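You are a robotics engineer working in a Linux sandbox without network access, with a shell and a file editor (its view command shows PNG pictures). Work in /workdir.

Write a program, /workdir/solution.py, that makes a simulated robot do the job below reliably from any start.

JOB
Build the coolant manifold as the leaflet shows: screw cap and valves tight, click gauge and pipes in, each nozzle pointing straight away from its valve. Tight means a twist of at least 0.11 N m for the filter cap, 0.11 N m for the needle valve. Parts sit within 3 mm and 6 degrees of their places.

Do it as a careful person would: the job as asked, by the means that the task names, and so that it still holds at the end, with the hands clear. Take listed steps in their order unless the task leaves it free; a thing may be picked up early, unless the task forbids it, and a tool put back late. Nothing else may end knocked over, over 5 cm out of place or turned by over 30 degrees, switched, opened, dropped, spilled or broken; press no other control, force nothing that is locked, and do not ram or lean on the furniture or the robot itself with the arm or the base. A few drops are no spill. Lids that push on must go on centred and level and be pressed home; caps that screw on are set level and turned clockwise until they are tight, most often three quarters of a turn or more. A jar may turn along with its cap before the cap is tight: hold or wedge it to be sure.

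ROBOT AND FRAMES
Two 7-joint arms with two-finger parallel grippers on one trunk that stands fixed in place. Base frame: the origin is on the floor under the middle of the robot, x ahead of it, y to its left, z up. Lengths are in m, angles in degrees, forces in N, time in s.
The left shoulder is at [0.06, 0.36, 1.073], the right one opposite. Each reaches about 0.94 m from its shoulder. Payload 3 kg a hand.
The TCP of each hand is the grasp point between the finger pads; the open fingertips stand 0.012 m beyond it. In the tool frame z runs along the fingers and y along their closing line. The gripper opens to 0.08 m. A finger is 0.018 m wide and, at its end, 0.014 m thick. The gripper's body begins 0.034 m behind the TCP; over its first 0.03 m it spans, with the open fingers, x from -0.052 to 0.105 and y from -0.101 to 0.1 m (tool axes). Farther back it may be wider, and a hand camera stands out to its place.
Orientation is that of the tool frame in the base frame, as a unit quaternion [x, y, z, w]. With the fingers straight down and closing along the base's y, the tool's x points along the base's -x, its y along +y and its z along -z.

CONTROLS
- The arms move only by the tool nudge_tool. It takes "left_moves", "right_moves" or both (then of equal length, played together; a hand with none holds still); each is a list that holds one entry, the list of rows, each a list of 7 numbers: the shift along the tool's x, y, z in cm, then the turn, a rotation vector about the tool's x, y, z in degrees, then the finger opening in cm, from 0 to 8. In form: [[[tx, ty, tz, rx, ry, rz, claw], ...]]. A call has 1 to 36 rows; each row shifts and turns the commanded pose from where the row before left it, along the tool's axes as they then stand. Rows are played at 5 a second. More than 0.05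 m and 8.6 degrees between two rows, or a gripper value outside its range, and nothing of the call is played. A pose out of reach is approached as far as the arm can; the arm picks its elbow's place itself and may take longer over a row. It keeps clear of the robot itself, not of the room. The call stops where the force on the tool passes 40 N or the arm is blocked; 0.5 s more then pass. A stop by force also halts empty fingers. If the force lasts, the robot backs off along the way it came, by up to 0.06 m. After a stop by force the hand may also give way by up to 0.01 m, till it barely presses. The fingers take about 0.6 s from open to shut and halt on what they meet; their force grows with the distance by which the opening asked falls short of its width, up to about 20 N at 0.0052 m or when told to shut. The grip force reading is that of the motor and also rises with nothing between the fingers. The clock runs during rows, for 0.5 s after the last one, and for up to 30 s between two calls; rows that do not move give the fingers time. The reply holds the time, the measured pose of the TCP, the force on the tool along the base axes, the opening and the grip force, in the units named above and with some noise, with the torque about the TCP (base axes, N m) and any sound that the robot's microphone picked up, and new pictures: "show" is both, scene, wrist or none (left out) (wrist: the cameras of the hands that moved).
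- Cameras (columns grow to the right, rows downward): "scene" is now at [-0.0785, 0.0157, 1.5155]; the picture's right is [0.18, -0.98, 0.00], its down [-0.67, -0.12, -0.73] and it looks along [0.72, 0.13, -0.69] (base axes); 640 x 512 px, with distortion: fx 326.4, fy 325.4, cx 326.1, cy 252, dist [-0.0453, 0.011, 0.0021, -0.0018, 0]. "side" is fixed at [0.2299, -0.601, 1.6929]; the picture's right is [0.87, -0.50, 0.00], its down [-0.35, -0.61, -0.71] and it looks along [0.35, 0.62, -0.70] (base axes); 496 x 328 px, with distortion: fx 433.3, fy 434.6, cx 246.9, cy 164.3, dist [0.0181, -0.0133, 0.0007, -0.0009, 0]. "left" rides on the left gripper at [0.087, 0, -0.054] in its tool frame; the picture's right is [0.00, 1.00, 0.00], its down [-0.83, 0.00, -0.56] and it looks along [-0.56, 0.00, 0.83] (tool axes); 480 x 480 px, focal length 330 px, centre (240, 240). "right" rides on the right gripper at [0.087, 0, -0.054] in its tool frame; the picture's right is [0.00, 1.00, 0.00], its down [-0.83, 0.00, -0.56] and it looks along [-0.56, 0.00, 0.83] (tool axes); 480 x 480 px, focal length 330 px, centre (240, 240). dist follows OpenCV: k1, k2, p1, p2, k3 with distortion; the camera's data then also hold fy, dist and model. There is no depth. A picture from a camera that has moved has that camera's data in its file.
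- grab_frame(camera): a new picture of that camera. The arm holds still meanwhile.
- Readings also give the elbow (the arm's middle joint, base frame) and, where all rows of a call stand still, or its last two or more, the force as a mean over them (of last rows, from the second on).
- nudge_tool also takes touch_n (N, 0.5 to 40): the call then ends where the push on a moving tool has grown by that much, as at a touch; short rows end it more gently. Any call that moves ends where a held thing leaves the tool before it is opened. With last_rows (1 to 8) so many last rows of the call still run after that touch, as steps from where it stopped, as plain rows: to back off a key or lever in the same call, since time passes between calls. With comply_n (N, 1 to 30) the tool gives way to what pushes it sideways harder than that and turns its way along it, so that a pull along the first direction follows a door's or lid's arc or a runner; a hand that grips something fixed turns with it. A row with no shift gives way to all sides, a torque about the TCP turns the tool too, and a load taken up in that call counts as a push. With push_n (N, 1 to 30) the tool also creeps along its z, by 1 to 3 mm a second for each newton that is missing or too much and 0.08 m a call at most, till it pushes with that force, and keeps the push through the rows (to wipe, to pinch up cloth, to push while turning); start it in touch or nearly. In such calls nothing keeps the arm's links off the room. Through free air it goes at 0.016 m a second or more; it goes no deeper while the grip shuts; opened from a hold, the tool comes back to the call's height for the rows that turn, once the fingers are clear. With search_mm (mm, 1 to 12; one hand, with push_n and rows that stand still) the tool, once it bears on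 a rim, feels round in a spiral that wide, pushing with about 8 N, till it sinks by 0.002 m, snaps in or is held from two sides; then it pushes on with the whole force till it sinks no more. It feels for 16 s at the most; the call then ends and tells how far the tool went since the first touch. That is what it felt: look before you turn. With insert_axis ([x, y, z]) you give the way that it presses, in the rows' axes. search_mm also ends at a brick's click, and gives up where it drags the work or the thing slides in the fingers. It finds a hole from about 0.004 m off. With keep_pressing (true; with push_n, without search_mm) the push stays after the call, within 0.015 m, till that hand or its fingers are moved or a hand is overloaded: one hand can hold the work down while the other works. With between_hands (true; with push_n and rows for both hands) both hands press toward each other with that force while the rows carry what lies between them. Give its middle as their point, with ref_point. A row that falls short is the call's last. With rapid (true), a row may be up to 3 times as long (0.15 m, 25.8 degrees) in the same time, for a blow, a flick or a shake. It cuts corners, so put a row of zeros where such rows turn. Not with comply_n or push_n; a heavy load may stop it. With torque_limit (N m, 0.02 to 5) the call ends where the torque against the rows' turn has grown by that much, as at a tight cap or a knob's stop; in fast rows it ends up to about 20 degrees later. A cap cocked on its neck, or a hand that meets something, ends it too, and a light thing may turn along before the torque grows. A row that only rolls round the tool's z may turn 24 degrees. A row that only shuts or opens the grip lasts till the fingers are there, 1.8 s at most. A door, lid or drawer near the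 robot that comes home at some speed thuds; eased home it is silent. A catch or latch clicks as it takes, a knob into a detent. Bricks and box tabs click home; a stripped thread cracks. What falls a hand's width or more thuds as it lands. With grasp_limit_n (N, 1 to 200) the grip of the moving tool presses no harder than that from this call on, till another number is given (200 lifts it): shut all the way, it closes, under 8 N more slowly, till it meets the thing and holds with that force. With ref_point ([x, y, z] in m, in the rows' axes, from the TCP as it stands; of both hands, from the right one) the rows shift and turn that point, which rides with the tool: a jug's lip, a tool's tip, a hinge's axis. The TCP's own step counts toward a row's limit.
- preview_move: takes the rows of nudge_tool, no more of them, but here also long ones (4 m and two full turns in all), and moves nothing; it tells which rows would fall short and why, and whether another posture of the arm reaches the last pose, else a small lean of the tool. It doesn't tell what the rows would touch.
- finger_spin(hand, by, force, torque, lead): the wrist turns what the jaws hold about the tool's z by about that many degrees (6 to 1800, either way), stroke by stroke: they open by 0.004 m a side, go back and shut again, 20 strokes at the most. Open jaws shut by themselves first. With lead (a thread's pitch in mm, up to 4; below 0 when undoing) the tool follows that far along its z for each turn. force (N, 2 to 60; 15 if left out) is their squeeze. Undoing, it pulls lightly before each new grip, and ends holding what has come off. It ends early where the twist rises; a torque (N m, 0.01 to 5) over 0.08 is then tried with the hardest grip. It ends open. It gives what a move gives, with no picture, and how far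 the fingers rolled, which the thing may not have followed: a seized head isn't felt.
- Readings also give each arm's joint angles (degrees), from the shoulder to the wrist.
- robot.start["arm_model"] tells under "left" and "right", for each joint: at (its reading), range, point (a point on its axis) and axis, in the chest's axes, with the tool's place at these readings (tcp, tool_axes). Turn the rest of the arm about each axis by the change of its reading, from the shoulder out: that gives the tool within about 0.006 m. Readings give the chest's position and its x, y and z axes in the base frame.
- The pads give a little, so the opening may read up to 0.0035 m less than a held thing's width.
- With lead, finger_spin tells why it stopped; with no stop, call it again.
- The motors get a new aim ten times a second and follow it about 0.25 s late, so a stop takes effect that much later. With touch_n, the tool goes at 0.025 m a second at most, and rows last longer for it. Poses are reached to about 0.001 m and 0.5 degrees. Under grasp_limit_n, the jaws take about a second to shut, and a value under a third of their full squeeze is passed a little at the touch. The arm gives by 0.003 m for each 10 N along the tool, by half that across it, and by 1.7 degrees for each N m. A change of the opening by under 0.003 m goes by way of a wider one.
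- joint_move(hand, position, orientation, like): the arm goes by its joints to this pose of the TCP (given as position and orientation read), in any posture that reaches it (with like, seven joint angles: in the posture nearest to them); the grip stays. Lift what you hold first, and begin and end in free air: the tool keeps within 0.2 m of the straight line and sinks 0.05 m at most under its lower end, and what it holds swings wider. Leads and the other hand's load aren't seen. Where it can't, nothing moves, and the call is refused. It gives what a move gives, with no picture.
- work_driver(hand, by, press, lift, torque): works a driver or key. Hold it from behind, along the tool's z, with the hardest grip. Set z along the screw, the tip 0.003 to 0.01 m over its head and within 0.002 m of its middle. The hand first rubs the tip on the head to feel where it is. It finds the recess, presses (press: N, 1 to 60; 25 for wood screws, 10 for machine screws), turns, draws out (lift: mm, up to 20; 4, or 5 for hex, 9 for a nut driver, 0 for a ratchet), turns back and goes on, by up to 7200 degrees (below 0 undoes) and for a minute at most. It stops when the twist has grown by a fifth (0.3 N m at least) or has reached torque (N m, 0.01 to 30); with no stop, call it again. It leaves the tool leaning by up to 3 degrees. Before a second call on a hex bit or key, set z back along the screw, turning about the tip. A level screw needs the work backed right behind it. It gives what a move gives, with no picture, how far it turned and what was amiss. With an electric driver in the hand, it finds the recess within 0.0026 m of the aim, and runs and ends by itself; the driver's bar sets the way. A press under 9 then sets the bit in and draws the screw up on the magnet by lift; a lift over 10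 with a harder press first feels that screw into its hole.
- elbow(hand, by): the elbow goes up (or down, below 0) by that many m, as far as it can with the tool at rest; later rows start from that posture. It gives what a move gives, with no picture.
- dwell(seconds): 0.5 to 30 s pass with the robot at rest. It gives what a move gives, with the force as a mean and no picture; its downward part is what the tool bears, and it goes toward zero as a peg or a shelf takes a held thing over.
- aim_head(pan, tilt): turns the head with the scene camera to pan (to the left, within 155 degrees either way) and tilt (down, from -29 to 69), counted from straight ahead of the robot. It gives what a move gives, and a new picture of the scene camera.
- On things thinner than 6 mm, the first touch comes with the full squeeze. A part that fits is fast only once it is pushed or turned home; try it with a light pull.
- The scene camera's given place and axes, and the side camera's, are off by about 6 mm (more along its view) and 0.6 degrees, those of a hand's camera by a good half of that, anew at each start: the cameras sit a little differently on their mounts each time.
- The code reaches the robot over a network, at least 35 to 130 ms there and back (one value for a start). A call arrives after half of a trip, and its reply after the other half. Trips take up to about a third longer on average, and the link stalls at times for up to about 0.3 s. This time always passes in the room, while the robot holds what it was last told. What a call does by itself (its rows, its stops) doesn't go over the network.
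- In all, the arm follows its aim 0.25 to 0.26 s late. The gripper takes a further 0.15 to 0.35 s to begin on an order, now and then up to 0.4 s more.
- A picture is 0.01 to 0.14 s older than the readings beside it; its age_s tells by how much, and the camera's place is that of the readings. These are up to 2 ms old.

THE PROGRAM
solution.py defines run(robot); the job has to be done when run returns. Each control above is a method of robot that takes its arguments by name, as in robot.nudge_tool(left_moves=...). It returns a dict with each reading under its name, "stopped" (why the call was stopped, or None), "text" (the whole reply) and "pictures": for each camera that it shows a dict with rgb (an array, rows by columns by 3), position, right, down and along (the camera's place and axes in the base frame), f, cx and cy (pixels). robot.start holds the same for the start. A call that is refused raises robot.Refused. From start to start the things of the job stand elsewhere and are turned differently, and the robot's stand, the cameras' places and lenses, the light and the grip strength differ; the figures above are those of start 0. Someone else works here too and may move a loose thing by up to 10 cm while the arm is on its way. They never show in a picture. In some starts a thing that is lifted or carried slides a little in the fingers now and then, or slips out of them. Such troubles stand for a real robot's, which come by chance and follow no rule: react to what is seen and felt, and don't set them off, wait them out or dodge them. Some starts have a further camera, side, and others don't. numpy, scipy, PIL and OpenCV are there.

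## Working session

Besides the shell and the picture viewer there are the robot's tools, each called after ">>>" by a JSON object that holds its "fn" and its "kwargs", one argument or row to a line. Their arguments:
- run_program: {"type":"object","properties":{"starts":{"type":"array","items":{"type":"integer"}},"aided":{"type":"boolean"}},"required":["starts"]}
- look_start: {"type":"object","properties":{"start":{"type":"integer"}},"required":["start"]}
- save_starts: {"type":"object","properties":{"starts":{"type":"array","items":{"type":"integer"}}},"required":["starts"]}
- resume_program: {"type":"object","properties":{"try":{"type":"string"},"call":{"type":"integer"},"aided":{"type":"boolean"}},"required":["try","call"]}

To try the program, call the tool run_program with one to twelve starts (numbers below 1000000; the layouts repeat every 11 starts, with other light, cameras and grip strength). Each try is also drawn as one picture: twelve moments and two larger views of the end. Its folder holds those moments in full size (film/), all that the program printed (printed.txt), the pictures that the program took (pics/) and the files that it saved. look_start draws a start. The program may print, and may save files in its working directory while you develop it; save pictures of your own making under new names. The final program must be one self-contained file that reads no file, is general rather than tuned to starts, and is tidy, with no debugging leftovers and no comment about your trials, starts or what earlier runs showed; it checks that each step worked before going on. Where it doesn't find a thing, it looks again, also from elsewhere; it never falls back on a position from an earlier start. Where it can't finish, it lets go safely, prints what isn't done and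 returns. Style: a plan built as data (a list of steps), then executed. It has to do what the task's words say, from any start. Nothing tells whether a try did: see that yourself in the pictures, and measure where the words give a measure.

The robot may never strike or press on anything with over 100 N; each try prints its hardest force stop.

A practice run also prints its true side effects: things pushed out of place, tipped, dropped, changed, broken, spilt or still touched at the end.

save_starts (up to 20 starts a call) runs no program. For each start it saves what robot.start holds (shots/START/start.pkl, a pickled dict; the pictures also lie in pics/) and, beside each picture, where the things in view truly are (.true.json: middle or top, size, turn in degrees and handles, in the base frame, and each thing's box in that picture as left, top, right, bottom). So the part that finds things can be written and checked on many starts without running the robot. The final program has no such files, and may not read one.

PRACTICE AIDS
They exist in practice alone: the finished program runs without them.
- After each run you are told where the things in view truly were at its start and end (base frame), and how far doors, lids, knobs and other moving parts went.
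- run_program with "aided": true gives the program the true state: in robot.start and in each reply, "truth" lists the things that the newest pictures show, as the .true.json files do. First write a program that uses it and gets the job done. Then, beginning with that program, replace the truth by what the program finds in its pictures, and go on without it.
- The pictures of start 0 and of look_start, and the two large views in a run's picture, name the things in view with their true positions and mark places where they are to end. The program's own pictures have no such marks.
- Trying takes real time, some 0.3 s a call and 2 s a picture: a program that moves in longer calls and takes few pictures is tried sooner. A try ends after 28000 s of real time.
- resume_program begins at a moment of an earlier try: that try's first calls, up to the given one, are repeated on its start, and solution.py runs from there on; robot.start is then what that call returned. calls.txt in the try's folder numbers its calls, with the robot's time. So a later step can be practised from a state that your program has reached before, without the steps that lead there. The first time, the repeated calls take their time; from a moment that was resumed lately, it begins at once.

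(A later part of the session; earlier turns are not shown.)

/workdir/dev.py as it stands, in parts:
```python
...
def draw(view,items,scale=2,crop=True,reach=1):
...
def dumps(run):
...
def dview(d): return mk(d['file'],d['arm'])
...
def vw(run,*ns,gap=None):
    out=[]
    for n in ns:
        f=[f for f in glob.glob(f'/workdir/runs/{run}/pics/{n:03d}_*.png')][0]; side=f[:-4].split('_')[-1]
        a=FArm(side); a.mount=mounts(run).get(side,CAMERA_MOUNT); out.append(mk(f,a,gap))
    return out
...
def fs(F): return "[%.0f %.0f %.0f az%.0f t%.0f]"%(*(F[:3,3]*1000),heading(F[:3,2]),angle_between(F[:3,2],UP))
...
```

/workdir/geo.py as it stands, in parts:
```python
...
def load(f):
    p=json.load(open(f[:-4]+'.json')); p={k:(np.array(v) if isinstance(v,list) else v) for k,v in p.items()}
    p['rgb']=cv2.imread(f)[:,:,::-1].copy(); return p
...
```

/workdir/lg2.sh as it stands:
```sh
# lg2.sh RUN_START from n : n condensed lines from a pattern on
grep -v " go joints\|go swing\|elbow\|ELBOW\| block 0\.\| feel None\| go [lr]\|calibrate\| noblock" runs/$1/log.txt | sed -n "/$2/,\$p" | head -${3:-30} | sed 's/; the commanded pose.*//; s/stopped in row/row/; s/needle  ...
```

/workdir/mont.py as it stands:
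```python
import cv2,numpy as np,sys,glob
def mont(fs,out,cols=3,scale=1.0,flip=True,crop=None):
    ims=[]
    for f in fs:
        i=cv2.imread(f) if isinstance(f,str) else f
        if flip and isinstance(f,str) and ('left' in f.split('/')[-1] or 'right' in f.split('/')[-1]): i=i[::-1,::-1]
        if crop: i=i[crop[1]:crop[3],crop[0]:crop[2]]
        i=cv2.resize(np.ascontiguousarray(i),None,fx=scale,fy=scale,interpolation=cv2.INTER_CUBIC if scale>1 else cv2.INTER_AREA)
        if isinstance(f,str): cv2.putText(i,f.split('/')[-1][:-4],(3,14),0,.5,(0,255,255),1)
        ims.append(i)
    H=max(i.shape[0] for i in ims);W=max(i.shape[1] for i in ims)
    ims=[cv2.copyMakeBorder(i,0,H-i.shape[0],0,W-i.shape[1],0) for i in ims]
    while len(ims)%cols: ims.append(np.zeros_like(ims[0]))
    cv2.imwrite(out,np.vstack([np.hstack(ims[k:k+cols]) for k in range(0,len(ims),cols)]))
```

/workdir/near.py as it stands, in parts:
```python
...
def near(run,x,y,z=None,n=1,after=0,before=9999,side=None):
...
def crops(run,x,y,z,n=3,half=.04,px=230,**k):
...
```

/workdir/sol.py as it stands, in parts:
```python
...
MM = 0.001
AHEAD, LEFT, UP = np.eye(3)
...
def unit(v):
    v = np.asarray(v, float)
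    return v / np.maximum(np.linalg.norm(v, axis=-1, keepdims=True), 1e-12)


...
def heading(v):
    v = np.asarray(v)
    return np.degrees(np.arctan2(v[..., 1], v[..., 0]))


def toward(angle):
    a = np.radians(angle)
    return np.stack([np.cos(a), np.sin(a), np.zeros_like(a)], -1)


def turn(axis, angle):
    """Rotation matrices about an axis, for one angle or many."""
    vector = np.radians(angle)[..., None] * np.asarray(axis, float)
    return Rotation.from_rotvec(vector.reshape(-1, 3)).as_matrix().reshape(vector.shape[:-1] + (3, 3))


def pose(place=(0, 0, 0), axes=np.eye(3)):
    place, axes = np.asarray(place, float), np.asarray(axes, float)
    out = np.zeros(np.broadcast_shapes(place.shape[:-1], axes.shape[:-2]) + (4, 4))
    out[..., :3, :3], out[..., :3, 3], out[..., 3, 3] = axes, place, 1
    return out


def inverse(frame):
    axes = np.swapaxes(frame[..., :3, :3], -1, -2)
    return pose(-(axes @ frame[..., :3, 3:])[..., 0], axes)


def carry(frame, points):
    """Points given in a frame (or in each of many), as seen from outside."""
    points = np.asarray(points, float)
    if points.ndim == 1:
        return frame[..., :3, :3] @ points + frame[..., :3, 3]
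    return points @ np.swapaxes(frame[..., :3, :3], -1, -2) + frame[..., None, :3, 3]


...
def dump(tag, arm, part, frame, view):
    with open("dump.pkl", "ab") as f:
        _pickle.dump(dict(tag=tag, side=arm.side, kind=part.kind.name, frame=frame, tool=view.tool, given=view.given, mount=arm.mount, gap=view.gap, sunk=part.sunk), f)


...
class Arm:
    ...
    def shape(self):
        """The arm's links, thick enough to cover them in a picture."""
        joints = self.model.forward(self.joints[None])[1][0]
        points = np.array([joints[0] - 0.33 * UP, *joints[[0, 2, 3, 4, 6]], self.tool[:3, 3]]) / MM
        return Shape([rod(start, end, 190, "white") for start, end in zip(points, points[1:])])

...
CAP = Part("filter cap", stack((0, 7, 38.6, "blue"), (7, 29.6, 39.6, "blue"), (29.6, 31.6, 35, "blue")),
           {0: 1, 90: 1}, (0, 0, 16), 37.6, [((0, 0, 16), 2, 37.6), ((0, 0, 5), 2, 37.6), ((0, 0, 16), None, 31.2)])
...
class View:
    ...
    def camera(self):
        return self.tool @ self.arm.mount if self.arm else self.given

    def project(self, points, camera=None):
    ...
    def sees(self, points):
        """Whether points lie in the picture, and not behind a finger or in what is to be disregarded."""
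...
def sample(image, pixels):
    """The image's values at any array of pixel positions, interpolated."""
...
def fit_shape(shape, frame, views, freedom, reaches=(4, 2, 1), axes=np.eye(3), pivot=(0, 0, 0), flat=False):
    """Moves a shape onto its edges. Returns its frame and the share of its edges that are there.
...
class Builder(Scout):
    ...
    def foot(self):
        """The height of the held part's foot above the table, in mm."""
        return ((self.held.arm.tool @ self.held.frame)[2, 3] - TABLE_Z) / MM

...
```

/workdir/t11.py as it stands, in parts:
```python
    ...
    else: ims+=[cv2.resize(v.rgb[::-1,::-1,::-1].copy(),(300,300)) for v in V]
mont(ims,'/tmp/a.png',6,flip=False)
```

```bash
cd /workdir; sh lg2.sh 019_start64 "Done: " 90 130
```

```text
 439 Done: put strainer into neck
 471 filter cap 0.845 [819 152 740 y0 t0.0] [820 152 740 y0 t0.0]
 475 filter cap 0.837 [819 152 740 y0 t0.0] [819 152 740 y0 t0.0]
 475 grasp 0.704 left 10 True 0.0376
 485 closed 0.483 0.0387 30 [0.1, -0.1, -0.1] 0.0737
 502 held 0.265 0.483 [0.9, 0.1, -0.6] 56.6
 517 held 0.262 0.483 [0.0, -0.1, -0.6] 0
 531 held 0.269 0.483 [0.8, 0.1, -1.3] 55.7
 537 feel  [0.7, 0.6, 1.2]
 537 down 60.2
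 562 press None [1.87, -0.19, 7.21] 
 562 searched 50 : [0.0028, -0.003, -0.0098] ch
 562 in 50 
 565 SETBACK filter cap doesn't go into its hole
 579 held 0.275 0.483 [0.0, 0.1, 0.4] 8.54e-07
 595 held 0.417 0.483 [-0.0, 0.1, -19.3] 0
 614 in 29 thud
 618 SETBACK filter cap doesn't go into its hole
 633 held 0.284 0.483 [0.0, 0.1, 0.9] 0
 669 held 0.284 0.483 [-0.0, 0.0, 0.6] 0
 685 held 0.284 0.483 [0.0, 0.1, 0.6] 0
 702 held 0.643 0.483 [-5.8, 0.3, -21.4] 13.8
 716 held 0.643 0.483 [0.0, -0.0, 0.3] 0
 730 held 0.609 0.483 [0.0, 0.0, -0.0] 0
 742 held 0.74 0.483 [-0.1, -0.1, 0.2] 0
 785 held 0.715 0.483 [-0.1, -0.1, 0.5] 0
 799 held 0.68 0.483 [-0.1, -0.1, 0.3] 1.21e-06
 813 held 0.667 0.483 [-0.0, -0.2, 0.2] 1.21e-06
 827 held 0.625 0.483 [-0.0, -0.1, 0.3] 0
 840 held 0.611 0.483 [-0.0, -0.1, -0.0] 0
 851 held 0.618 0.483 [-0.0, -0.1, 0.1] 1.21e-06
 853 SETBACK block is not to be found
 866 held 0.855 0.483 [-0.0, -0.0, 0.4] 0
 896 held 0.651 0.483 [-0.1, -0.1, -0.2] 0
 909 held 0.759 0.483 [-0.1, 0.0, 0.7] 0
 927 held 0.65 0.483 [0.0, 0.0, -0.0] 1.21e-06
 940 held 0.651 0.483 [0.0, -0.1, 0.3] 0
 953 held 0.611 0.483 [0.0, -0.0, 0.1] 0
 963 held 0.744 0.483 [-0.1, -0.1, 0.3] 8.54e-07
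1012 held 0.723 0.483 [-0.1, -0.2, 0.4] 1.21e-06
1025 held 0.687 0.483 [-0.0, -0.1, 0.3] 0
1039 held 0.673 0.483 [0.0, -0.2, 0.2] 1.21e-06
1060 held 0.618 0.483 [0.0, -0.1, 0.3] 0
1080 held 0.583 0.483 [0.0, -0.1, -1.8] 1.21e-06
1098 held 0.669 0.483 [0.0, -0.0, -0.3] 8.54e-07
1100 SETBACK block is not to be found
1129 held 0.795 0.483 [0.0, 0.0, -0.0] 0
1166 held 0.673 0.483 [-0.1, -0.0, -0.7] 0
1180 held 0.779 0.483 [-0.0, -0.0, 0.3] 0
1194 held 0.562 0.483 [0.1, 0.1, -0.8] 0
1207 held 0.639 0.483 [0.1, -0.0, -0.4] 8.54e-07
1221 held 0.655 0.483 [0.1, 0.0, -0.4] 0
1231 held 0.688 0.483 [-0.0, -0.1, -0.1] 0
1245 SETBACK left arm stopped:  hand): held thing left tool
1247 way out 0 [125.19999694824219, 128.10000610351562, 128.0, 128.1999969482422, 128.10000610351562]
1289 filter cap 0.873 [606 -352 740 y0 t0.0] None
1400 SETBACK block is not to be found
1404 way out 0 [215.8000030517578, 219.39999389648438, 219.1999969482422, 219.5, 219.39999389648438]
1515 SETBACK block is not to be found
1519 way out 0 [215.6999969482422, 219.39999389648438, 219.1999969482422, 219.5, 219.39999389648438]
1616 SETBACK block is not to be found
```

View /workdir/runs/019_start64/film.png

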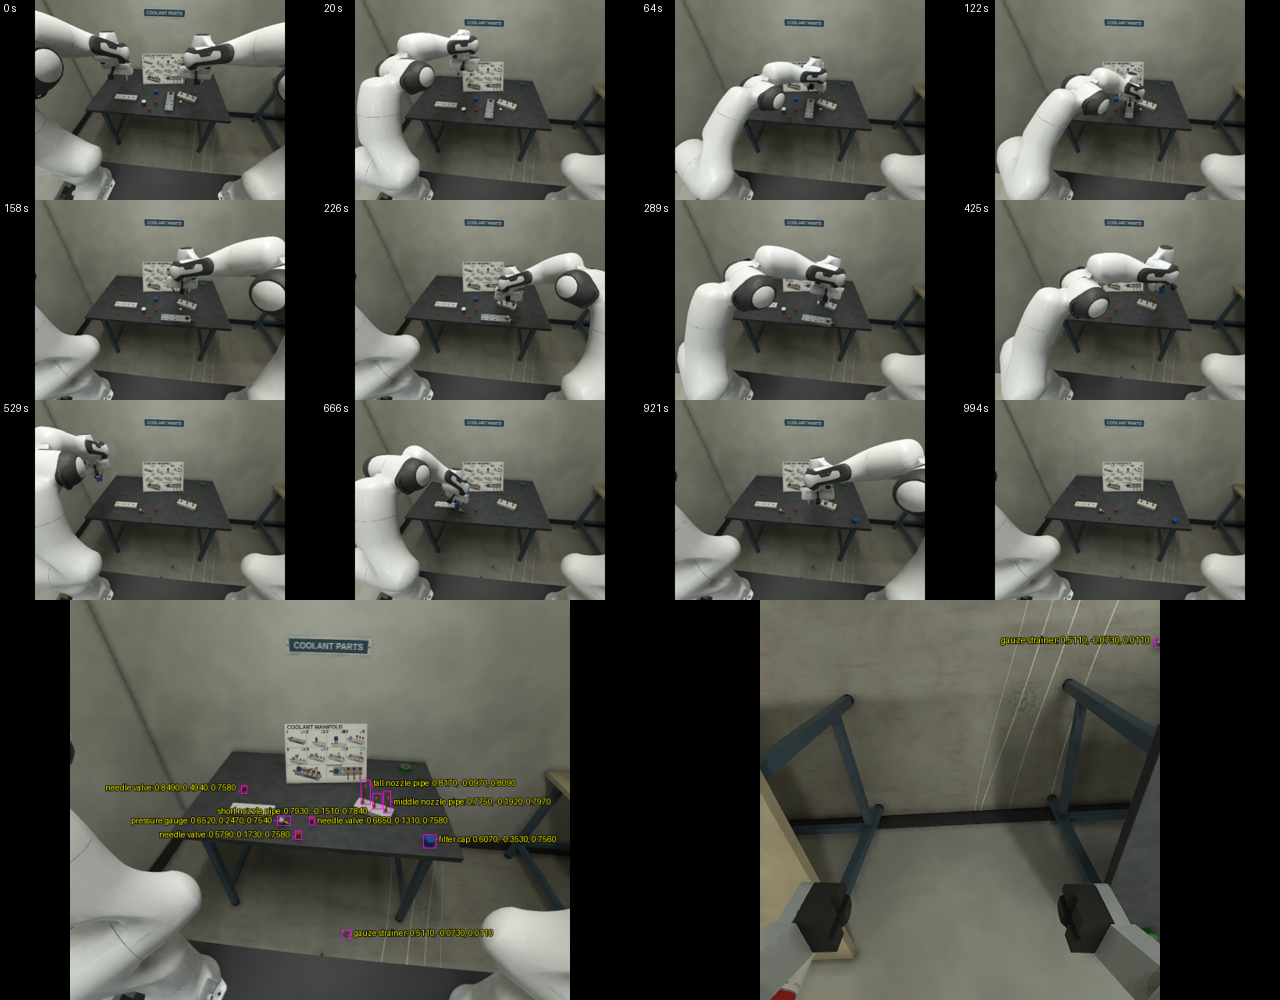

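```bash
cd /workdir; cat dev.py | head -120; cat near.py; sh lg2.sh 019_start66 "Done: " 70 110
```

```text
"""offline helpers"""
import sys,glob,json,time; sys.path.insert(0,'/workdir')
from geo import load
import sol
from sol import *
from mont import mont
class FArm:
    def __init__(s,side): s.side=side; s.mount=CAMERA_MOUNT.copy(); s.width=OPEN
def mk(f,arm=None,gap=None):
    p=load(f)
    if arm: arm.tool=View(p).given@inverse(CAMERA_MOUNT); arm.tool=arm.tool@pose(getattr(arm,'off',np.zeros(3)))
    v=View(p,arm); v.rgb=p['rgb']; v.name=f.split('/')[-1][:-4]
    if gap is not None: v.gap=gap
    return v
def truth(layout):
    things={}
    for f in glob.glob(f'/workdir/shots/{layout%11}/pics/*.true.json'):
        for t in json.load(open(f))['things']: things[(t['name'],tuple(t['centre']))]=t
    return list(things.values())
def draw(view,items,scale=2,crop=True,reach=1):
    im=cv2.resize(np.ascontiguousarray(view.rgb[:,:,::-1]),None,fx=scale,fy=scale,interpolation=cv2.INTER_CUBIC); A=[]
    im=np.clip((im/255.)**.75*255,0,255).astype(np.uint8)
    for shape,frame in items:
        P,px,n,c=match_edges(shape,frame,view,reach*MM); q=view.project(carry(frame,P)); A.append(q)
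        for a,b,w in zip(q,px,c):
            ok=w*np.exp(-(np.linalg.norm(a-b)/1.2)**2)>.5
            cv2.circle(im,tuple(np.int32((a+.5)*scale*4-2)),4,(0,255,0) if ok else (255,0,255),-1,cv2.LINE_AA,2)
    A=np.vstack(A)
    if crop and len(A):
        lo=np.maximum(A.min(0)-12,0)*scale; hi=(A.max(0)+12)*scale; im=im[int(lo[1]):int(hi[1]),int(lo[0]):int(hi[0])]
    return np.ascontiguousarray(im[::-1,::-1])
import pickle
class FakeRobot:
    def __init__(s,layout): s.start=pickle.load(open(f'/workdir/shots/{layout}/start.pkl','rb'))
def fake_bench(layout):
    rb=FakeRobot(layout); arms=[Arm(rb,k) for k in('left','right')]
    T,leaf=find_table(mk(f'/workdir/runs/008_start{layout+11}/pics/011_scene.png'))
    b=Bench(arms,T,leaf); TR=truth(layout); feet=[]
    for x in TR:
        c=np.array(x['centre']); F=pose([*c[:2],.74],turn(UP,x['yaw']))
        if 'block' in x['name']: b.block.frame=F@pose([.0155,0,0])
        elif x['name']=='valve holder': b.holders.append(Thing(VALVE_HOLDER,F))
        elif 'holder' not in x['name']:
            p=[p for p in b.parts if p.kind.name==x['name'] and p.frame is None][0]
            if p.kind.bent: p.frame=F@pose([0,0,.006],turn(UP,-90))@pose([-.0235,0,0]); feet.append(p.frame[:3,3])
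            elif x['tilt']>20:
                r=[r for r,k in p.kind.rests if abs(angle_between(r[:3,2],UP)-x['tilt'])<6][0]; az={3:-15,10:60}[layout] if c[1]>.4 else 200
                p.frame=pose([*c[:2],0],turn(UP,az+90))@shifted(r,-carry(r,p.kind.box.mean(0))*[1,1,0])
            else: p.frame=F
    feet=np.array(feet); d=feet[feet[:,1].argmax()]-feet[feet[:,1].argmin()]
    b.holders.append(Thing(PIPE_HOLDER,pose([*feet.mean(0)[:2],.74],turn(UP,heading(d)))))
    if len(b.holders)<2: b.holders.append(Thing(VALVE_HOLDER,pose([.765,-.245,.74],turn(UP,45))))
    return b
def plot(b,extra=[]):
    im=np.zeros((300,420,3),np.uint8); I=inverse(b.table)
    def dot(P,c):
        for x,y,_ in carry(I,P): cv2.circle(im,(int(210-y*333),int(130-x*333)),0,c,-1)
    dot(b.obstacles(),(200,200,200)); dot(carry(b.table,np.array([(x,y,0) for x in(-.35,.35) for y in np.arange(-.6,.6,.01)])),(0,100,0))
    for P,c in extra: dot(P,c)
    return im
def dumps(run):
    out=[]
    with open(f'{run}/dump.pkl','rb') as f:
        while True:
            try: out.append(pickle.load(f))
            except EOFError: break
    views=[]
    for f in sorted(glob.glob(f'{run}/pics/*_left.png')+glob.glob(f'{run}/pics/*_right.png')):
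        j=json.load(open(f[:-4]+'.json')); views.append((f,np.array(j['position'])))
    for d in out:
        c=d.get("given",d["tool"]@CAMERA_MOUNT)[:3,3]
        f=min(views,key=lambda v:np.linalg.norm(v[1]-c))[0] if 'n' not in d else views[d['n']+2][0]
        a=FArm(d['side']); a.mount=d['mount']; a.width=d['gap']; j=load(f); a.off=(inverse(View(j).given@inverse(CAMERA_MOUNT))@d['tool'])[:3,3]; d['file']=f; d['arm']=a
    return out
def dview(d): return mk(d['file'],d['arm'])
KINDS={k.name:k for k in (VALVE,GAUGE,STRAINER,CAP,SHORT,MIDDLE,TALL)}
_M={}
def mounts(run):
    if run not in _M:
        _M[run]={}
        with open(f'/workdir/runs/{run}/dump.pkl','rb') as f:
            while True:
                try: d=pickle.load(f); _M[run][d['side']]=d['mount']
                except EOFError: break
    return _M[run]
def vw(run,*ns,gap=None):
    out=[]
    for n in ns:
        f=[f for f in glob.glob(f'/workdir/runs/{run}/pics/{n:03d}_*.png')][0]; side=f[:-4].split('_')[-1]
        a=FArm(side); a.mount=mounts(run).get(side,CAMERA_MOUNT); out.append(mk(f,a,gap))
    return out
def nums(run,a,b): return sorted(int(f.split('/')[-1].split('_')[0]) for f in glob.glob(f'/workdir/runs/{run}/pics/*_[lr]*.png') if a<=int(f.split('/')[-1].split('_')[0])<=b)
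def fs(F): return "[%.0f %.0f %.0f az%.0f t%.0f]"%(*(F[:3,3]*1000),heading(F[:3,2]),angle_between(F[:3,2],UP))
def rebuild(layout,block,done,holder=None):
    """bench with the first `done` steps mounted; block=(x,y,yaw) in mm"""
    b=fake_bench(layout); b.unknown=.045; B=Builder.__new__(Builder); B.bench=b; B.tries=0
    b.block.frame=pose([block[0]*MM,block[1]*MM,.74],turn(UP,block[2]))
    for q in b.parts[6:]: q.sunk=.02
    for q,st in list(zip(b.parts,PLAN))[:done]: q.step=st; B.seat_part(q,st.home)
    return B,b
def lying(kind,x,y,z,yaw,t,side):
    r=[r for r,_ in kind.rests][side]; return pose([x*MM,y*MM,0],turn(UP,yaw))@r
def snaps(run):
    out=[]
    with open(f'/workdir/runs/{run}/snap.pkl','rb') as f:
        while True:
            try: out.append(pickle.load(f))
            except EOFError: return out
def restore(run,t,tag=None):
    """builder, bench, part, views, patch of the last snapshot at or before log time t"""
    d=[d for d in snaps(run) if d['t']<=t and tag in (None,d['tag'])][-1]; L=int(run.split('start')[1])%11
    rb=FakeRobot(L); B=Builder.__new__(Builder); B.arms=[Arm(rb,k) for k in('left','right')]; B.tries=d['tries']; B.busy=None
    for a,(_,tool,j,m,missed,ok) in zip(B.arms,d['arms']): a.tool,a.joints,a.mount,a.missed=tool,j,m,missed
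    b=B.bench=Bench([a for a,x in zip(B.arms,d['arms']) if x[5]],d['table'],d['leaflet']-.01*UP); b.unknown=.045; b.block.frame=d['block']
    b.holders=[Thing({'pipe holder':PIPE_HOLDER,'valve holder':VALVE_HOLDER}[h[0]],h[1]) for h in d['holders']]
    for p,(n,F,sunk,st,fast) in zip(b.parts,d['parts']):
        p.frame,p.sunk,p.fast=F,sunk,fast
        if st: st=Step(*st)._replace(part=p.kind); p.step=next((s for s in PLAN if s==st),st)
    p=b.parts[d['part']]; h=d['held']; B.held=h and Held(B.arms[h[0]=='right'],p,*h[1:]); V=[]
    fs_=glob.glob(f'/workdir/runs/{run}/pics/*_[lr]*.json'); pos=np.array([json.load(open(f))['position'] for f in fs_]) if d['views'] else 0
import sys,glob,json,numpy as np
from mont import mont
def near(run,x,y,z=None,n=1,after=0,before=9999,side=None):
    out=[]
    for f in sorted(glob.glob(f'runs/{run}/pics/*_left.json')+glob.glob(f'runs/{run}/pics/*_right.json')):
        k=int(f.split('/')[-1].split('_')[0])
        if not after<=k<=before: continue
        j=json.load(open(f)); p=np.array(j['position']); a=np.array(j['along']); t=np.array([x,y,z or 760])/1000-p
        d=np.linalg.norm(t); ang=np.degrees(np.arccos(t@a/d))
        if ang<30: out.append((d,k,f[:-5]+'.png'))
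    return [f for d,k,f in sorted(out)[:n]]
import cv2
from geo import load,proj
def crops(run,x,y,z,n=3,half=.04,px=230,**k):
    out=[]
    for f in near(run,x,y,z,n,**k):
        p=load(f); P=np.array([x,y,z])/1000; c=proj(p,P); r=half*330/((P-p['position'])@p['along'])
        M=np.array([[-2*r/px,0,c[0]+r],[0,-2*r/px,c[1]+r]])
        im=cv2.warpAffine(np.ascontiguousarray(p['rgb'][:,:,::-1]),M,(px,px),flags=cv2.INTER_CUBIC|cv2.WARP_INVERSE_MAP)
        im=np.clip((im/255.)**.75*255,0,255).astype(np.uint8)
        cv2.putText(im,run[-2:]+' '+f.split('/')[-1][:-4],(2,12),0,.4,(0,255,255)); out.append(im)
    return out
 423 Done: put strainer into neck
 455 filter cap 0.825 [628 -117 740 y0 t0.0] [628 -116 740 y0 t0.0]
 463 filter cap 0.866 [628 -117 740 y0 t0.0] [628 -117 740 y0 t0.0]
 463 grasp 1.24e-10 right 0 True 0.0376
 470 closed 0.763 0.0383 29 [-0.3, 0.1, -0.0] 0.00904
 478 SETBACK right arm stopped:  hand): held thing left tool
 480 way out 0 [33.400001525878906, 36.20000076293945, 36.0, 36.29999923706055, 36.20000076293945]
 503 filter cap 0.84 [633 -65 759 y-38 t90.0] None
 531 filter cap 0.824 [633 -65 759 y-38 t90.6] [633 -65 759 y-38 t90.0]
 539 filter cap 0.808 [633 -64 759 y-38 t90.3] [633 -65 759 y-38 t90.6]
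 557 filter cap 0.713 [614 -88 760 y-39 t92.9] [614 -89 759 y-38 t89.7]
 563 filter cap 0.586 [614 -88 760 y-38 t92.3] [614 -88 760 y-39 t92.9]
 563 grasp 7.64 left 48 False 0.0376
 579 closed 0.679 0.038 29 [-0.5, 0.3, 0.2] 0.0392
 601 held 0.663 0.679 [0.0, -0.0, -0.0] 0
 616 feel  [0.2, 0.8, 0.8]
 616 down 55
 644 press None [0.19, 0.22, 7.68] 
 644 searched 54 : [-0.0004, -0.0001, -0.0001]
 644 in 54 
 648 SETBACK filter cap doesn't go into its hole
 659 held 0.673 0.679 [-0.1, -0.0, 0.0] 0
 669 held 0.563 0.679 [0.0, -0.0, -0.8] 8.54e-07
 679 feel  [-1.8, -0.2, 0.2]
 679 down 55.7
 708 press None [-0.1, -0.17, 7.73] 
 708 searched 55 : [0.0002, 0.0008, -0.0001] ch
 708 in 55 
 710 SETBACK filter cap doesn't go into its hole
 723 held 0 0.679 [0.0, -0.0, -0.9] 0
 733 held 0.554 0.679 [0.1, -0.1, -0.9] 0
 741 feel  [0.1, 0.6, 0.0]
 741 down 55.8
 768 press None [-0.19, -0.12, 7.8] 
 768 searched 55 : [-0.0007, 0.0002, 0.0] chest
 768 in 55 
 772 SETBACK filter cap doesn't go into its hole
 783 held 0.698 0.679 [0.0, -0.1, -1.5] 1.21e-06
 792 held 0.597 0.679 [0.0, -0.0, -0.1] 1.21e-06
 798 feel  [0.0, -0.1, 0.7]
 798 down 54.8
 825 press None [-0.1, -0.19, 7.81] 
 825 searched 54 : [-0.0006, 0.0, -0.0001] ches
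 825 in 54 
 828 SETBACK filter cap doesn't go into its hole
 840 held 0.694 0.679 [0.0, 0.0, -0.2] 0
 843 set down [668 191 761 y-43 t89.5]
 865 held 0.613 0.679 [-0.2, 0.2, -1.3] 1.71e-06
 871 feel  [0.2, 0.5, -0.1]
 873 way out 0.015 [2.299999952316284, 3.9000000953674316, 3.9000000953674316, 3.9000000953674316, 3.900000095
 997 filter cap 0.844 [688 216 759 y-43 t90.0] None
1018 filter cap 0.749 [667 194 760 y-44 t93.9] [666 193 759 y-43 t90.0]
1024 filter cap 0.627 [667 194 761 y-44 t93.9] [667 194 760 y-44 t93.9]
1024 grasp 3.05 left 50 False 0.0376
1033 closed 0.658 0.0381 30 [-1.5, -0.7, 0.2] 0.0219
1052 SETBACK left arm stopped:  hand): held thing left tool
1056 way out 0 [40.70000076293945, 44.099998474121094, 44.0, 44.20000076293945, 44.099998474121094]
1081 filter cap 0.486 [647 34 740 y0 t0.0] None
1116 filter cap 0.692 [647 34 772 y-0 t179.3] [647 34 771 y0 t180.0]
1127 filter cap 0.752 [647 34 772 y-0 t179.3] [647 34 772 y-0 t179.3]
1127 grasp 5.69 left 20 False 0.0376
1140 closed 0.705 0.0388 30 [0.8, -0.1, -0.3] 0.274
1146 set down [731 132 769 y8 t107.2]
1160 held 0.823 0.705 [-0.1, -0.2, 0.4] 0
1168 feel  [-0.6, -0.9, 0.8]
1169 way out 0.025 [2.200000047683716, 3.9000000953674316, 4.900000095367432, 4.900000095367432, 4.90000009536
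1191 filter cap 0.722 [743 147 759 y-37 t90.0] None
1207 filter cap 0.578 [743 148 761 y-36 t90.5] [743 147 759 y-37 t90.0]
1213 filter cap 0.63 [743 147 761 y-36 t91.4] [743 148 761 y-36 t90.5]
1213 grasp 3.18 left 47 False 0.0376
```

```bash
cd /workdir; cat > t8.py <<'E'
from dev import *
ims=[]
D=[d for d in dumps('runs/019_start64') if d['kind']=='filter cap'][:10]
for d in D:
    v=dview(d); im=draw(v,[(CAP.shape,v.tool@d['frame'])],1,crop=False); im=im[:330,90:390].copy()
    cv2.putText(im,d['tag']+' '+v.name,(2,12),0,.45,(0,255,255)); ims.append(cv2.resize(im,(250,275)))
mont(ims,'/tmp/a.png',5,flip=False)
E
python t8.py; grep -n "" runs/019_start64/log.txt | sed -n '/grasp 0.704/,/thud/p' | cut -c1-150 | grep -v joints
```

```text
138: 475 grasp 0.704 left 10 True 0.0376
139: 478 feel None [-0.7, 0.8, 0.6]
140: 485 closed 0.483 0.0387 30.3 [0.1, -0.1, -0.1] 0.0737
141: 490 go left [591.7 -128.5 834.1 y-179.2 t169.9] [782, 782, 782, 782, 782, 802, 825] 28
143: 502 held 0.265 0.483 [0.9, 0.1, -0.6] 56.6
144: 503 noblock 0.0498
145: 504 go left [558.7 -73.6 990.7 y172.6 t168.0] [834, 825, 802, 810, 855, 900, 945, 990] 23
147: 517 held 0.262 0.483 [0.0, -0.1, -0.6] 0
148: 518 block 0.861 [577.2 -45.6 740.0 y84.2 t0.0] [591.5 -38.5 740.0 y90.6 t0.0]
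149: 519 go left [567.3 -135.0 834.1 y174.4 t169.9] [989, 929, 869, 809, 802, 825] 24
151: 531 held 0.269 0.483 [0.8, 0.1, -1.3] 55.7
152: 531 noblock 0.0614
153: 534 feel None [2.8, -0.4, -0.5]
154: 537 feel stopped in row 2 (le [0.7, 0.6, 1.2]
155: 537 down 60.2
156: 562 press None [1.87, -0.19, 7.21] 
157: 562 searched 50.2 : [0.0028, -0.003, -0.0098] ch
158: 562 in 50.2 
159: 565 SETBACK the filter cap doesn't go into its hole
160: 567 go left [542.2 -79.9 990.7 y171.3 t168.0] [829, 825, 800, 840, 900, 960] 24
162: 579 held 0.275 0.483 [0.0, 0.1, 0.4] 8.54e-07
163: 579 noblock 0.121
164: 581 go left [530.3 -131.4 834.1 y163.1 t169.9] [989, 944, 899, 854, 809, 802, 825, 834] 23
166: 595 held 0.417 0.483 [-0.0, 0.1, -19.3] 0
167: 595 noblock 0.176
168: 598 feel None [-0.4, -0.1, 0.0]
169: 614 feel None [0.7, 0.1, 0.2]
170: 614 in 29.2 thud
```

View /tmp/a.png

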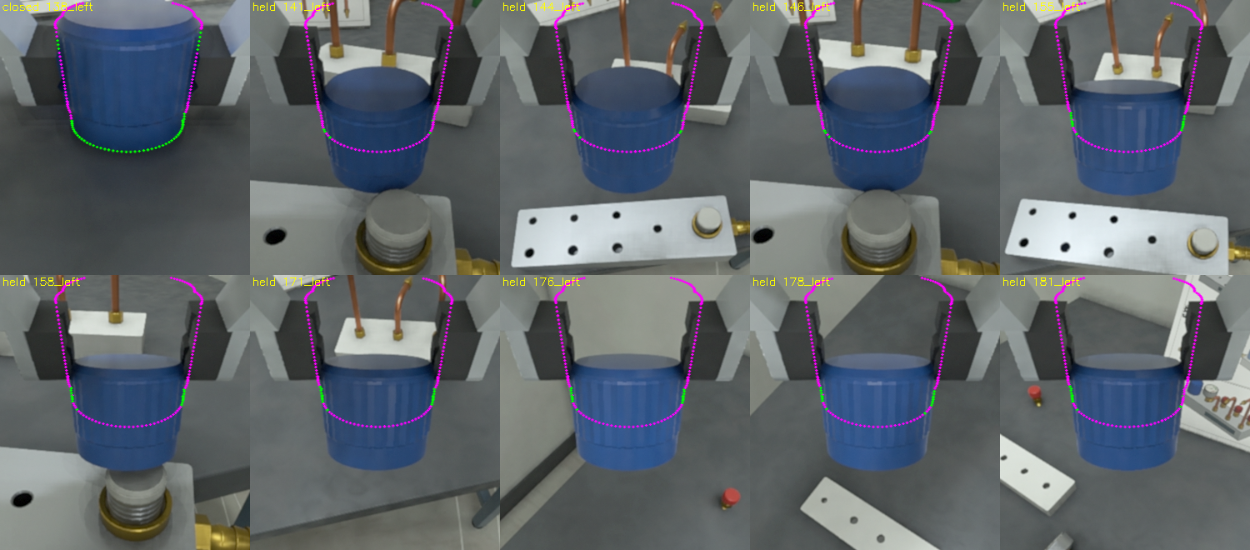

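```bash
cd /workdir; cat > t8.py <<'E'
from dev import *
from near import *
run='019_start66'
D=[d for d in dumps('runs/'+run) if d['kind']=='filter cap']
ims=[]
for d in D[1:3]+D[9:11]:
    v=dview(d); im=draw(v,[(CAP.shape,v.tool@d['frame'])],1,crop=False); im=im[:330,90:390].copy()
    cv2.putText(im,d['tag']+' '+v.name,(2,12),0,.45,(0,255,255)); ims.append(cv2.resize(im,(230,230)))
n=int(D[1]['file'].split('/')[-1].split('_')[0]); n0=int(D[0]['file'].split('/')[-1].split('_')[0]); print(n0,n)
ims+=crops(run,622,-78,759,8,.045,after=n0+1,before=n)
mont(ims,'/tmp/a.png',6,flip=False)
E
python t8.py; sh lg2.sh 019_start66 "1213 grasp" 40 110
```

```text
129 179
1213 grasp 3.18 left 47 False 0.0376
1223 closed 0.58 0.038 29 [-0.3, -0.5, 0.1] 0.0201
1236 held 0.472 0.58 [0.0, -0.0, 0.9] 8.54e-07
1242 feel  [0.2, -0.2, 0.1]
1242 down 54.9
1270 press None [-0.05, -0.05, 7.72] 
1270 searched 54 : [-0.0009, -0.0001, -0.0003]
1270 in 54 
1272 SETBACK filter cap doesn't go into its hole
1283 held 0 0.58 [-0.0, -0.0, 0.2] 0
1294 held 0.447 0.58 [0.0, -0.0, -0.1] 1.21e-06
1308 feel  [-0.7, 0.5, 0.7]
1308 down 54.6
1335 press None [-0.26, -0.24, 7.77] 
1335 searched 54 : [-0.0005, -0.0001, -0.0001]
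1335 in 54 
1337 SETBACK filter cap doesn't go into its hole
1341 set down [751 159 761 y-36 t87.8]
1357 held 0.653 0.58 [-0.1, -0.2, 0.7] 0
1363 feel  [0.0, 0.0, 0.0]
1364 way out 0 [4.900000095367432, 5.099999904632568, 5.099999904632568, 5.099999904632568, 5.099999904632568]
```

View /tmp/a.png

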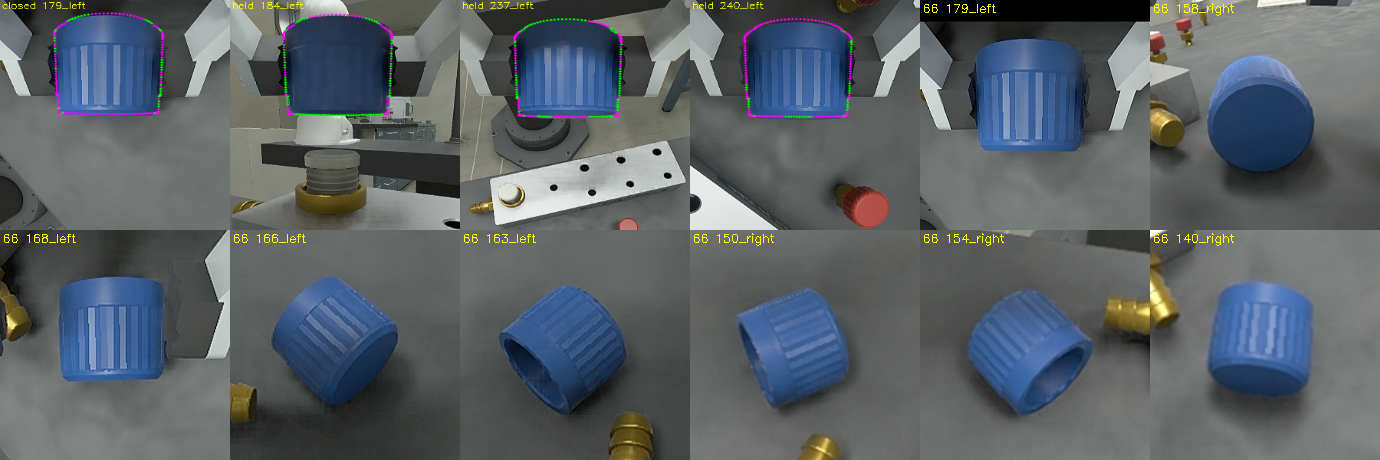

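```bash
cd /workdir; sed -n '/^def rod/,$p' src/15_shapes.py | grep -n -i -A6 "^CAP\|^class Kind\|^class Part" | head -70; grep -H "filter cap 0.* t\(8[0-9]\|9[0-9]\)\.[0-9]\] " runs/01[789]*/log.txt | sed 's/runs.//; s/.log.txt//' | cut -c1-75 | awk '{k=$1" "int(substr($6,2)/8)" "int($7/8); if(!(k in s)){s[k]=1; print}}'
```

```text
38:class Part:
39-    """A kind of part. Its frame lies at the middle of its foot, z up its axis.
40-
41-    rests tells for each tilt at which it can rest on the table which of its rods catches the eye.
42-    grip is the point where the pads take it as it stands, and width is the opening that then reads (in mm).
43-    holds is for when it doesn't stand, the best first: a point, the axis that runs through the pads there
44-    (None for a hold on its two ends), and the width.
--
85:CAP = Part("filter cap", stack((0, 7, 38.6, "blue"), (7, 29.6, 39.6, "blue"), (29.6, 31.6, 35, "blue")),
86-           {0: 1, 90: 1}, (0, 0, 16), 37.6, [((0, 0, 16), 2, 37.6), ((0, 0, 5), 2, 37.6), ((0, 0, 16), None, 31.2)])
87-SHORT, MIDDLE, TALL = (Part(name + " nozzle pipe", pipe_shape(height), {93: 1, -93: 1}, (4, 0, height - 13), 7.2,
88-                            [((0, 0, z), 2, 7.2) for z in [*range(height - 29, 40, -14), 8]]
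89-                            + [((0, 0, 25.5), 2, 12.4), ((26, 0, height - 5.6), 0, 7.2), ((43, 0, height - 5.6), 0, 10.2)])
90-                       for name, height in (("short", 76), ("middle", 100), ("tall", 126)))
91-
017_start44:1227 filter cap 0.736 [638.7 -52.9 759.8 y-23.6 t90.0] None
017_start44:1248 filter cap 0.645 [638.2 -53.7 759.8 y-23.1 t90.0] [638.7 -
017_start44:1252 filter cap 0.694 [638.5 -52.7 761.5 y-23.3 t92.5] [638.2 -
017_start44:2010 filter cap 0.578 [642.9 -215.8 759.8 y-54.6 t90.0] None
017_start44:2019 filter cap 0.822 [642.5 -217.6 759.8 y-59.7 t90.0] [642.9 
017_start44:2024 filter cap 0.793 [642.8 -216.4 758.6 y-59.4 t90.5] [642.5 
017_start46:1779 filter cap 0.673 [700.7 -248.4 759.8 y164.1 t90.0] None
017_start46:1791 filter cap 0.629 [700.8 -247.0 759.8 y162.4 t90.0] [700.7 
017_start46:1795 filter cap 0.703 [700.7 -248.7 762.5 y164.5 t93.4] [700.8 
017_start48:1288 filter cap 0.716 [640.0 -115.1 759.8 y111.4 t90.0] None
017_start48:1301 filter cap 0.819 [638.4 -115.2 759.8 y110.2 t90.0] [640.0 
017_start48:1310 filter cap 0.757 [638.4 -115.0 759.7 y110.4 t90.6] [638.4 
017_start49: 527 filter cap 0.725 [386.4 -935.8 759.8 y-74.2 t90.0] None
017_start49: 532 filter cap 0.655 [387.1 -936.3 759.8 y-76.7 t90.0] [386.4 
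018_start56: 626 filter cap 0.649 [714.6 -181.3 759.8 y-134.2 t90.0] None
018_start56: 658 filter cap 0.858 [691.4 -159.8 759.8 y-134.5 t90.0] [691.3
018_start56: 663 filter cap 0.866 [691.7 -160.1 759.6 y-134.6 t90.9] [691.4
018_start58: 474 filter cap 0.763 [674.7 39.1 759.8 y-34.7 t90.0] None
018_start58: 495 filter cap 0.576 [657.0 15.0 759.8 y-35.7 t90.0] [656.8 13
019_start66: 503 filter cap 0.84 [633.7 -65.1 759.8 y-38.5 t90.0] None
019_start66: 557 filter cap 0.713 [614.3 -88.3 760.9 y-39.3 t92.9] [614.1 -
019_start66: 997 filter cap 0.844 [688.5 216.4 759.8 y-43.7 t90.0] None
019_start66:1018 filter cap 0.749 [667.7 194.2 760.8 y-44.2 t93.9] [666.7 1
019_start66:1024 filter cap 0.627 [667.7 194.0 761.0 y-44.0 t93.9] [667.7 1
019_start66:1191 filter cap 0.722 [743.3 147.6 759.8 y-37.2 t90.0] None
019_start66:1207 filter cap 0.578 [743.3 148.0 761.2 y-36.1 t90.5] [743.3 1
019_start66:1213 filter cap 0.63 [743.6 147.9 761.7 y-36.5 t91.4] [743.3 14
```

```bash
cd /workdir; cat > t8.py <<'E'
from dev import *
from near import *
cases=[('017_start44',638.5,-53,-23),('017_start44',642.6,-217,-59),('017_start46',700.7,-248,163),('017_start48',638.4,-115,110),('017_start49',387,-936,-76),('018_start56',691.5,-160,-134.5),('018_start58',657,15,-35.5),('019_start66',614.3,-88.3,-39),('019_start66',667.7,194,-44),('019_start66',743.3,147.8,-36.5)]
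out=[]
for run,x,y,yaw in cases:
    best=None
    fs_=near(run,x,y,760,60)
    for rest,_ in CAP.rests[1:2]:
      for sgn in (0,):
        F=pose([x*MM,y*MM,.7598],turn(UP,yaw)@rest[:3,:3])
        print(run,fs(F),heading(F[:3,0]))
        V=[]
        for f in fs_:
            v=vw(run,int(f.split('/')[-1].split('_')[0]))[0]
            c=carry(F,[0,0,.016])
            if not v.sees(c) or sample(v.maps[CAP.shape.colour[0]],v.project(c[None]))[0]<.5: continue
            G,q=fit_shape(CAP.shape,F,[v],[3,3,1,1,1,3],(4,2,1))
            if q>.55 and np.linalg.norm((G-F)[:3,3])<.004: V.append((v.name,G))
        out.append((run,V)); print([n for n,_ in V])
pickle.dump(out,open('/tmp/caps.pkl','wb'))
E
OMP_NUM_THREADS=1 python t8.py
```

```text
017_start44 [639 -53 760 az-113 t90] -23.000000000000004
['494_left', '489_left', '487_left', '461_right', '459_right', '457_right']
017_start44 [643 -217 760 az-149 t90] -59.00000000000001
['627_right', '621_right', '618_right', '579_right', '576_right', '573_right', '592_left', '613_right']
017_start46 [701 -248 760 az73 t90] 163.0
['578_right', '572_right', '570_right', '546_right', '544_right', '549_right', '565_right']
017_start48 [638 -115 760 az20 t90] 109.99999999999999
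['493_right', '490_right', '448_right', '446_right', '444_right', '465_right', '484_right']
017_start49 [387 -936 760 az-166 t90] -76.0
['197_right', '191_right', '188_right', '186_right', '181_right', '183_right']
018_start56 [692 -160 760 az136 t90] -134.5
[]
018_start58 [657 15 760 az-125 t90] -35.49999999999999
[]
019_start66 [614 -88 760 az-129 t90] -39.0
[]
019_start66 [668 194 760 az-134 t90] -43.99999999999999
[]
019_start66 [743 148 760 az-126 t90] -36.49999999999999
['361_left', '354_left', '350_left', '352_left', '342_left', '347_left', '344_left']
```

```bash
cd /workdir; sed -i 's/for sgn in (0,):/for sgn in (0,180):/; s/F=pose(\[x\*MM,y\*MM,.7598\],turn(UP,yaw)@rest\[:3,:3\])/F=pose([x*MM,y*MM,.7598],turn(UP,yaw+sgn)@rest[:3,:3])/; /print(run,fs/d; s/out.append((run,V)); print.*/if len(V)>2: out.append((run,V))/' t8.py; OMP_NUM_THREADS=1 python t8.py
cat > t7.py <<'E'
from dev import *
def feats(foot,v):
    eye=v.camera[:3,3]; facing=unit(foot[:3,3]-eye)@foot[:3,2]
    disc=carry(foot,toward(np.arange(0,360,10.0))[:,None]*np.arange(2,16.1,2)[:,None]*MM)
    g=sample(v.grey,v.project(disc)); ok=v.sees(disc)
    a=g[ok].std() if facing>.2 and ok.mean()>.7 else np.nan
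    loc=carry(inverse(foot),eye); ang=heading(loc)+np.arange(-45,45.1,1.5)
    ring=carry(foot,toward(ang)*19.5*MM+np.array([3,4,5,6])[:,None,None]*MM*UP)
    g=sample(v.grey,v.project(ring)).mean(0); ok=v.sees(ring).all(0)
    h=(g-ndimage.gaussian_filter1d(g,3,mode='nearest'))[ok]
    b=h.std() if ok.mean()>.6 else np.nan
    return facing,a,b
for run,V in pickle.load(open('/tmp/caps.pkl','rb')):
    print(run)
    for n,G in V:
        v=vw(run,int(n.split('_')[0]))[0]; O=G@pose(CAP.box[1,2]*UP,turn(AHEAD,180))
        (f1,a1,b1),(f2,a2,b2)=feats(G,v),feats(O,v)
        print('  %-9s d%.2f f%5.2f disc %.3f %.3f ribs %.3f %.3f'%(n,np.linalg.norm(v.camera[:3,3]-G[:3,3]),f1,a1,a2,b1,b2))
E
python t7.py | sed 's/  nan/    -/g; s/nan/    -/g'
```

```text
017_start44
  494_left  d0.10 f 0.05 disc     -     - ribs 0.110 0.015
  489_left  d0.15 f 0.04 disc     -     - ribs 0.098 0.014
  487_left  d0.18 f 0.49 disc 0.151     - ribs 0.025 0.018
  461_right d0.26 f 0.40 disc 0.196     - ribs 0.022 0.006
  459_right d0.27 f-0.49 disc     - 0.155 ribs 0.022 0.008
  457_right d0.29 f-0.12 disc     -     - ribs 0.042 0.016
017_start44
  627_right d0.12 f-1.00 disc     - 0.060 ribs 0.008 0.013
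  621_right d0.12 f-0.93 disc     - 0.059 ribs 0.011 0.031
  618_right d0.19 f-0.43 disc     - 0.095 ribs 0.008 0.038
  579_right d0.26 f 0.41 disc 0.176     - ribs 0.021 0.024
  576_right d0.27 f-0.22 disc     -     - ribs 0.016 0.053
  573_right d0.28 f-0.12 disc     -     - ribs 0.013 0.040
  592_left  d0.32 f-0.22 disc     -     - ribs 0.014 0.047
  613_right d0.33 f-0.14 disc     -     - ribs 0.009 0.045
017_start46
  578_right d0.10 f 0.03 disc     -     - ribs 0.102 0.014
  572_right d0.14 f 0.04 disc     -     - ribs 0.115 0.018
  570_right d0.17 f 0.45 disc 0.133     - ribs 0.039 0.009
  546_right d0.27 f 0.50 disc 0.185     - ribs 0.043 0.006
  544_right d0.27 f-0.18 disc     -     - ribs 0.052 0.015
  549_right d0.27 f-0.13 disc     -     - ribs 0.055 0.013
  565_right d0.34 f-0.17 disc     -     - ribs 0.041 0.011
017_start48
  493_right d0.13 f-0.92 disc     - 0.254 ribs 0.021 0.047
  490_right d0.18 f 0.35 disc 0.160     - ribs 0.011 0.034
  448_right d0.27 f-0.35 disc     - 0.175 ribs 0.013 0.048
  446_right d0.27 f 0.48 disc 0.138     - ribs 0.007 0.025
  444_right d0.31 f 0.08 disc     -     - ribs 0.021 0.057
  465_right d0.33 f 0.23 disc 0.192     - ribs 0.016 0.042
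  484_right d0.37 f 0.19 disc     -     - ribs 0.019 0.043
017_start49
  197_right d0.12 f-1.00 disc     - 0.299 ribs 0.024 0.013
  191_right d0.12 f-0.91 disc     - 0.279 ribs 0.017 0.018
  188_right d0.18 f 0.07 disc     -     - ribs 0.085 0.006
  186_right d0.27 f 0.08 disc     -     - ribs 0.076 0.011
  181_right d0.28 f 0.11 disc     -     - ribs 0.064 0.008
  183_right d0.28 f-0.54 disc     - 0.152 ribs 0.034 0.010
018_start56
  246_right d0.10 f 0.00 disc     -     - ribs 0.017 0.058
  236_right d0.15 f 0.04 disc     -     - ribs 0.018 0.052
  233_right d0.18 f 0.48 disc 0.302     - ribs 0.011 0.015
  228_left  d0.18 f 0.37 disc 0.265     - ribs 0.020 0.046
  178_right d0.27 f 0.37 disc 0.215     - ribs 0.014 0.023
  183_right d0.29 f-0.33 disc     - 0.101 ribs 0.016 0.048
  180_right d0.29 f-0.42 disc     - 0.138 ribs 0.013 0.055
  217_left  d0.34 f 0.13 disc     -     - ribs 0.018 0.054
  201_right d0.34 f 0.26 disc 0.231     - ribs 0.011 0.021
  222_right d0.47 f-0.50 disc     - 0.153 ribs 0.010 0.030
018_start58
  192_left  d0.11 f-0.15 disc     -     - ribs 0.099 0.018
  186_left  d0.15 f-0.11 disc     -     - ribs 0.081 0.018
  181_left  d0.19 f 0.35 disc 0.126     - ribs 0.022 0.008
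  183_left  d0.20 f-0.17 disc     -     - ribs 0.063 0.006
  155_left  d0.26 f 0.32 disc 0.148     - ribs 0.030 0.007
  151_left  d0.30 f-0.27 disc     -     - ribs 0.041 0.012
  149_left  d0.32 f-0.62 disc     - 0.161 ribs 0.019 0.011
019_start66
  158_right d0.11 f 0.89 disc 0.081     - ribs 0.022 0.007
  179_left  d0.10 f 0.05 disc     -     - ribs 0.139 0.019
  168_left  d0.14 f 0.01 disc     -     - ribs 0.106 0.020
  166_left  d0.18 f 0.34 disc 0.147     - ribs 0.073 0.012
  150_right d0.20 f-0.26 disc     -     - ribs 0.056 0.013
  163_left  d0.19 f-0.37 disc     - 0.223 ribs 0.062 0.010
  154_right d0.20 f-0.43 disc     - 0.236 ribs 0.043 0.007
  140_right d0.26 f 0.36 disc 0.192     - ribs 0.066 0.012
  138_right d0.31 f-0.23 disc     -     - ribs 0.051 0.012
  143_right d0.31 f-0.61 disc     - 0.157 ribs 0.026 0.014
  145_right d0.35 f-0.51 disc     - 0.240 ribs 0.033 0.008
019_start66
  303_left  d0.10 f-0.06 disc     -     - ribs 0.104 0.018
  298_left  d0.15 f-0.05 disc     -     - ribs 0.102 0.018
  296_left  d0.18 f 0.41 disc 0.160     - ribs 0.026 0.007
  294_left  d0.18 f 0.40 disc 0.169     - ribs 0.062 0.007
  252_left  d0.27 f 0.47 disc 0.207     - ribs 0.044 0.004
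  250_left  d0.28 f-0.17 disc     -     - ribs 0.082 0.020
  248_left  d0.28 f-0.29 disc     -     - ribs 0.071 0.015
  279_left  d0.33 f 0.31 disc 0.197     - ribs 0.070 0.008
  260_left  d0.35 f 0.07 disc     -     - ribs 0.084 0.011
  281_left  d0.42 f 0.55 disc 0.194     - ribs 0.050 0.005
019_start66
  361_left  d0.10 f 0.04 disc     -     - ribs 0.137 0.018
  354_left  d0.15 f 0.04 disc     -     - ribs 0.121 0.023
  350_left  d0.18 f 0.44 disc 0.143     - ribs 0.052 0.014
  352_left  d0.18 f 0.00 disc     -     - ribs 0.056 0.021
  342_left  d0.27 f 0.49 disc 0.199     - ribs 0.056 0.008
  347_left  d0.28 f-0.46 disc     - 0.154 ribs 0.041 0.009
  344_left  d0.28 f-0.10 disc     -     - ribs 0.071 0.019
```

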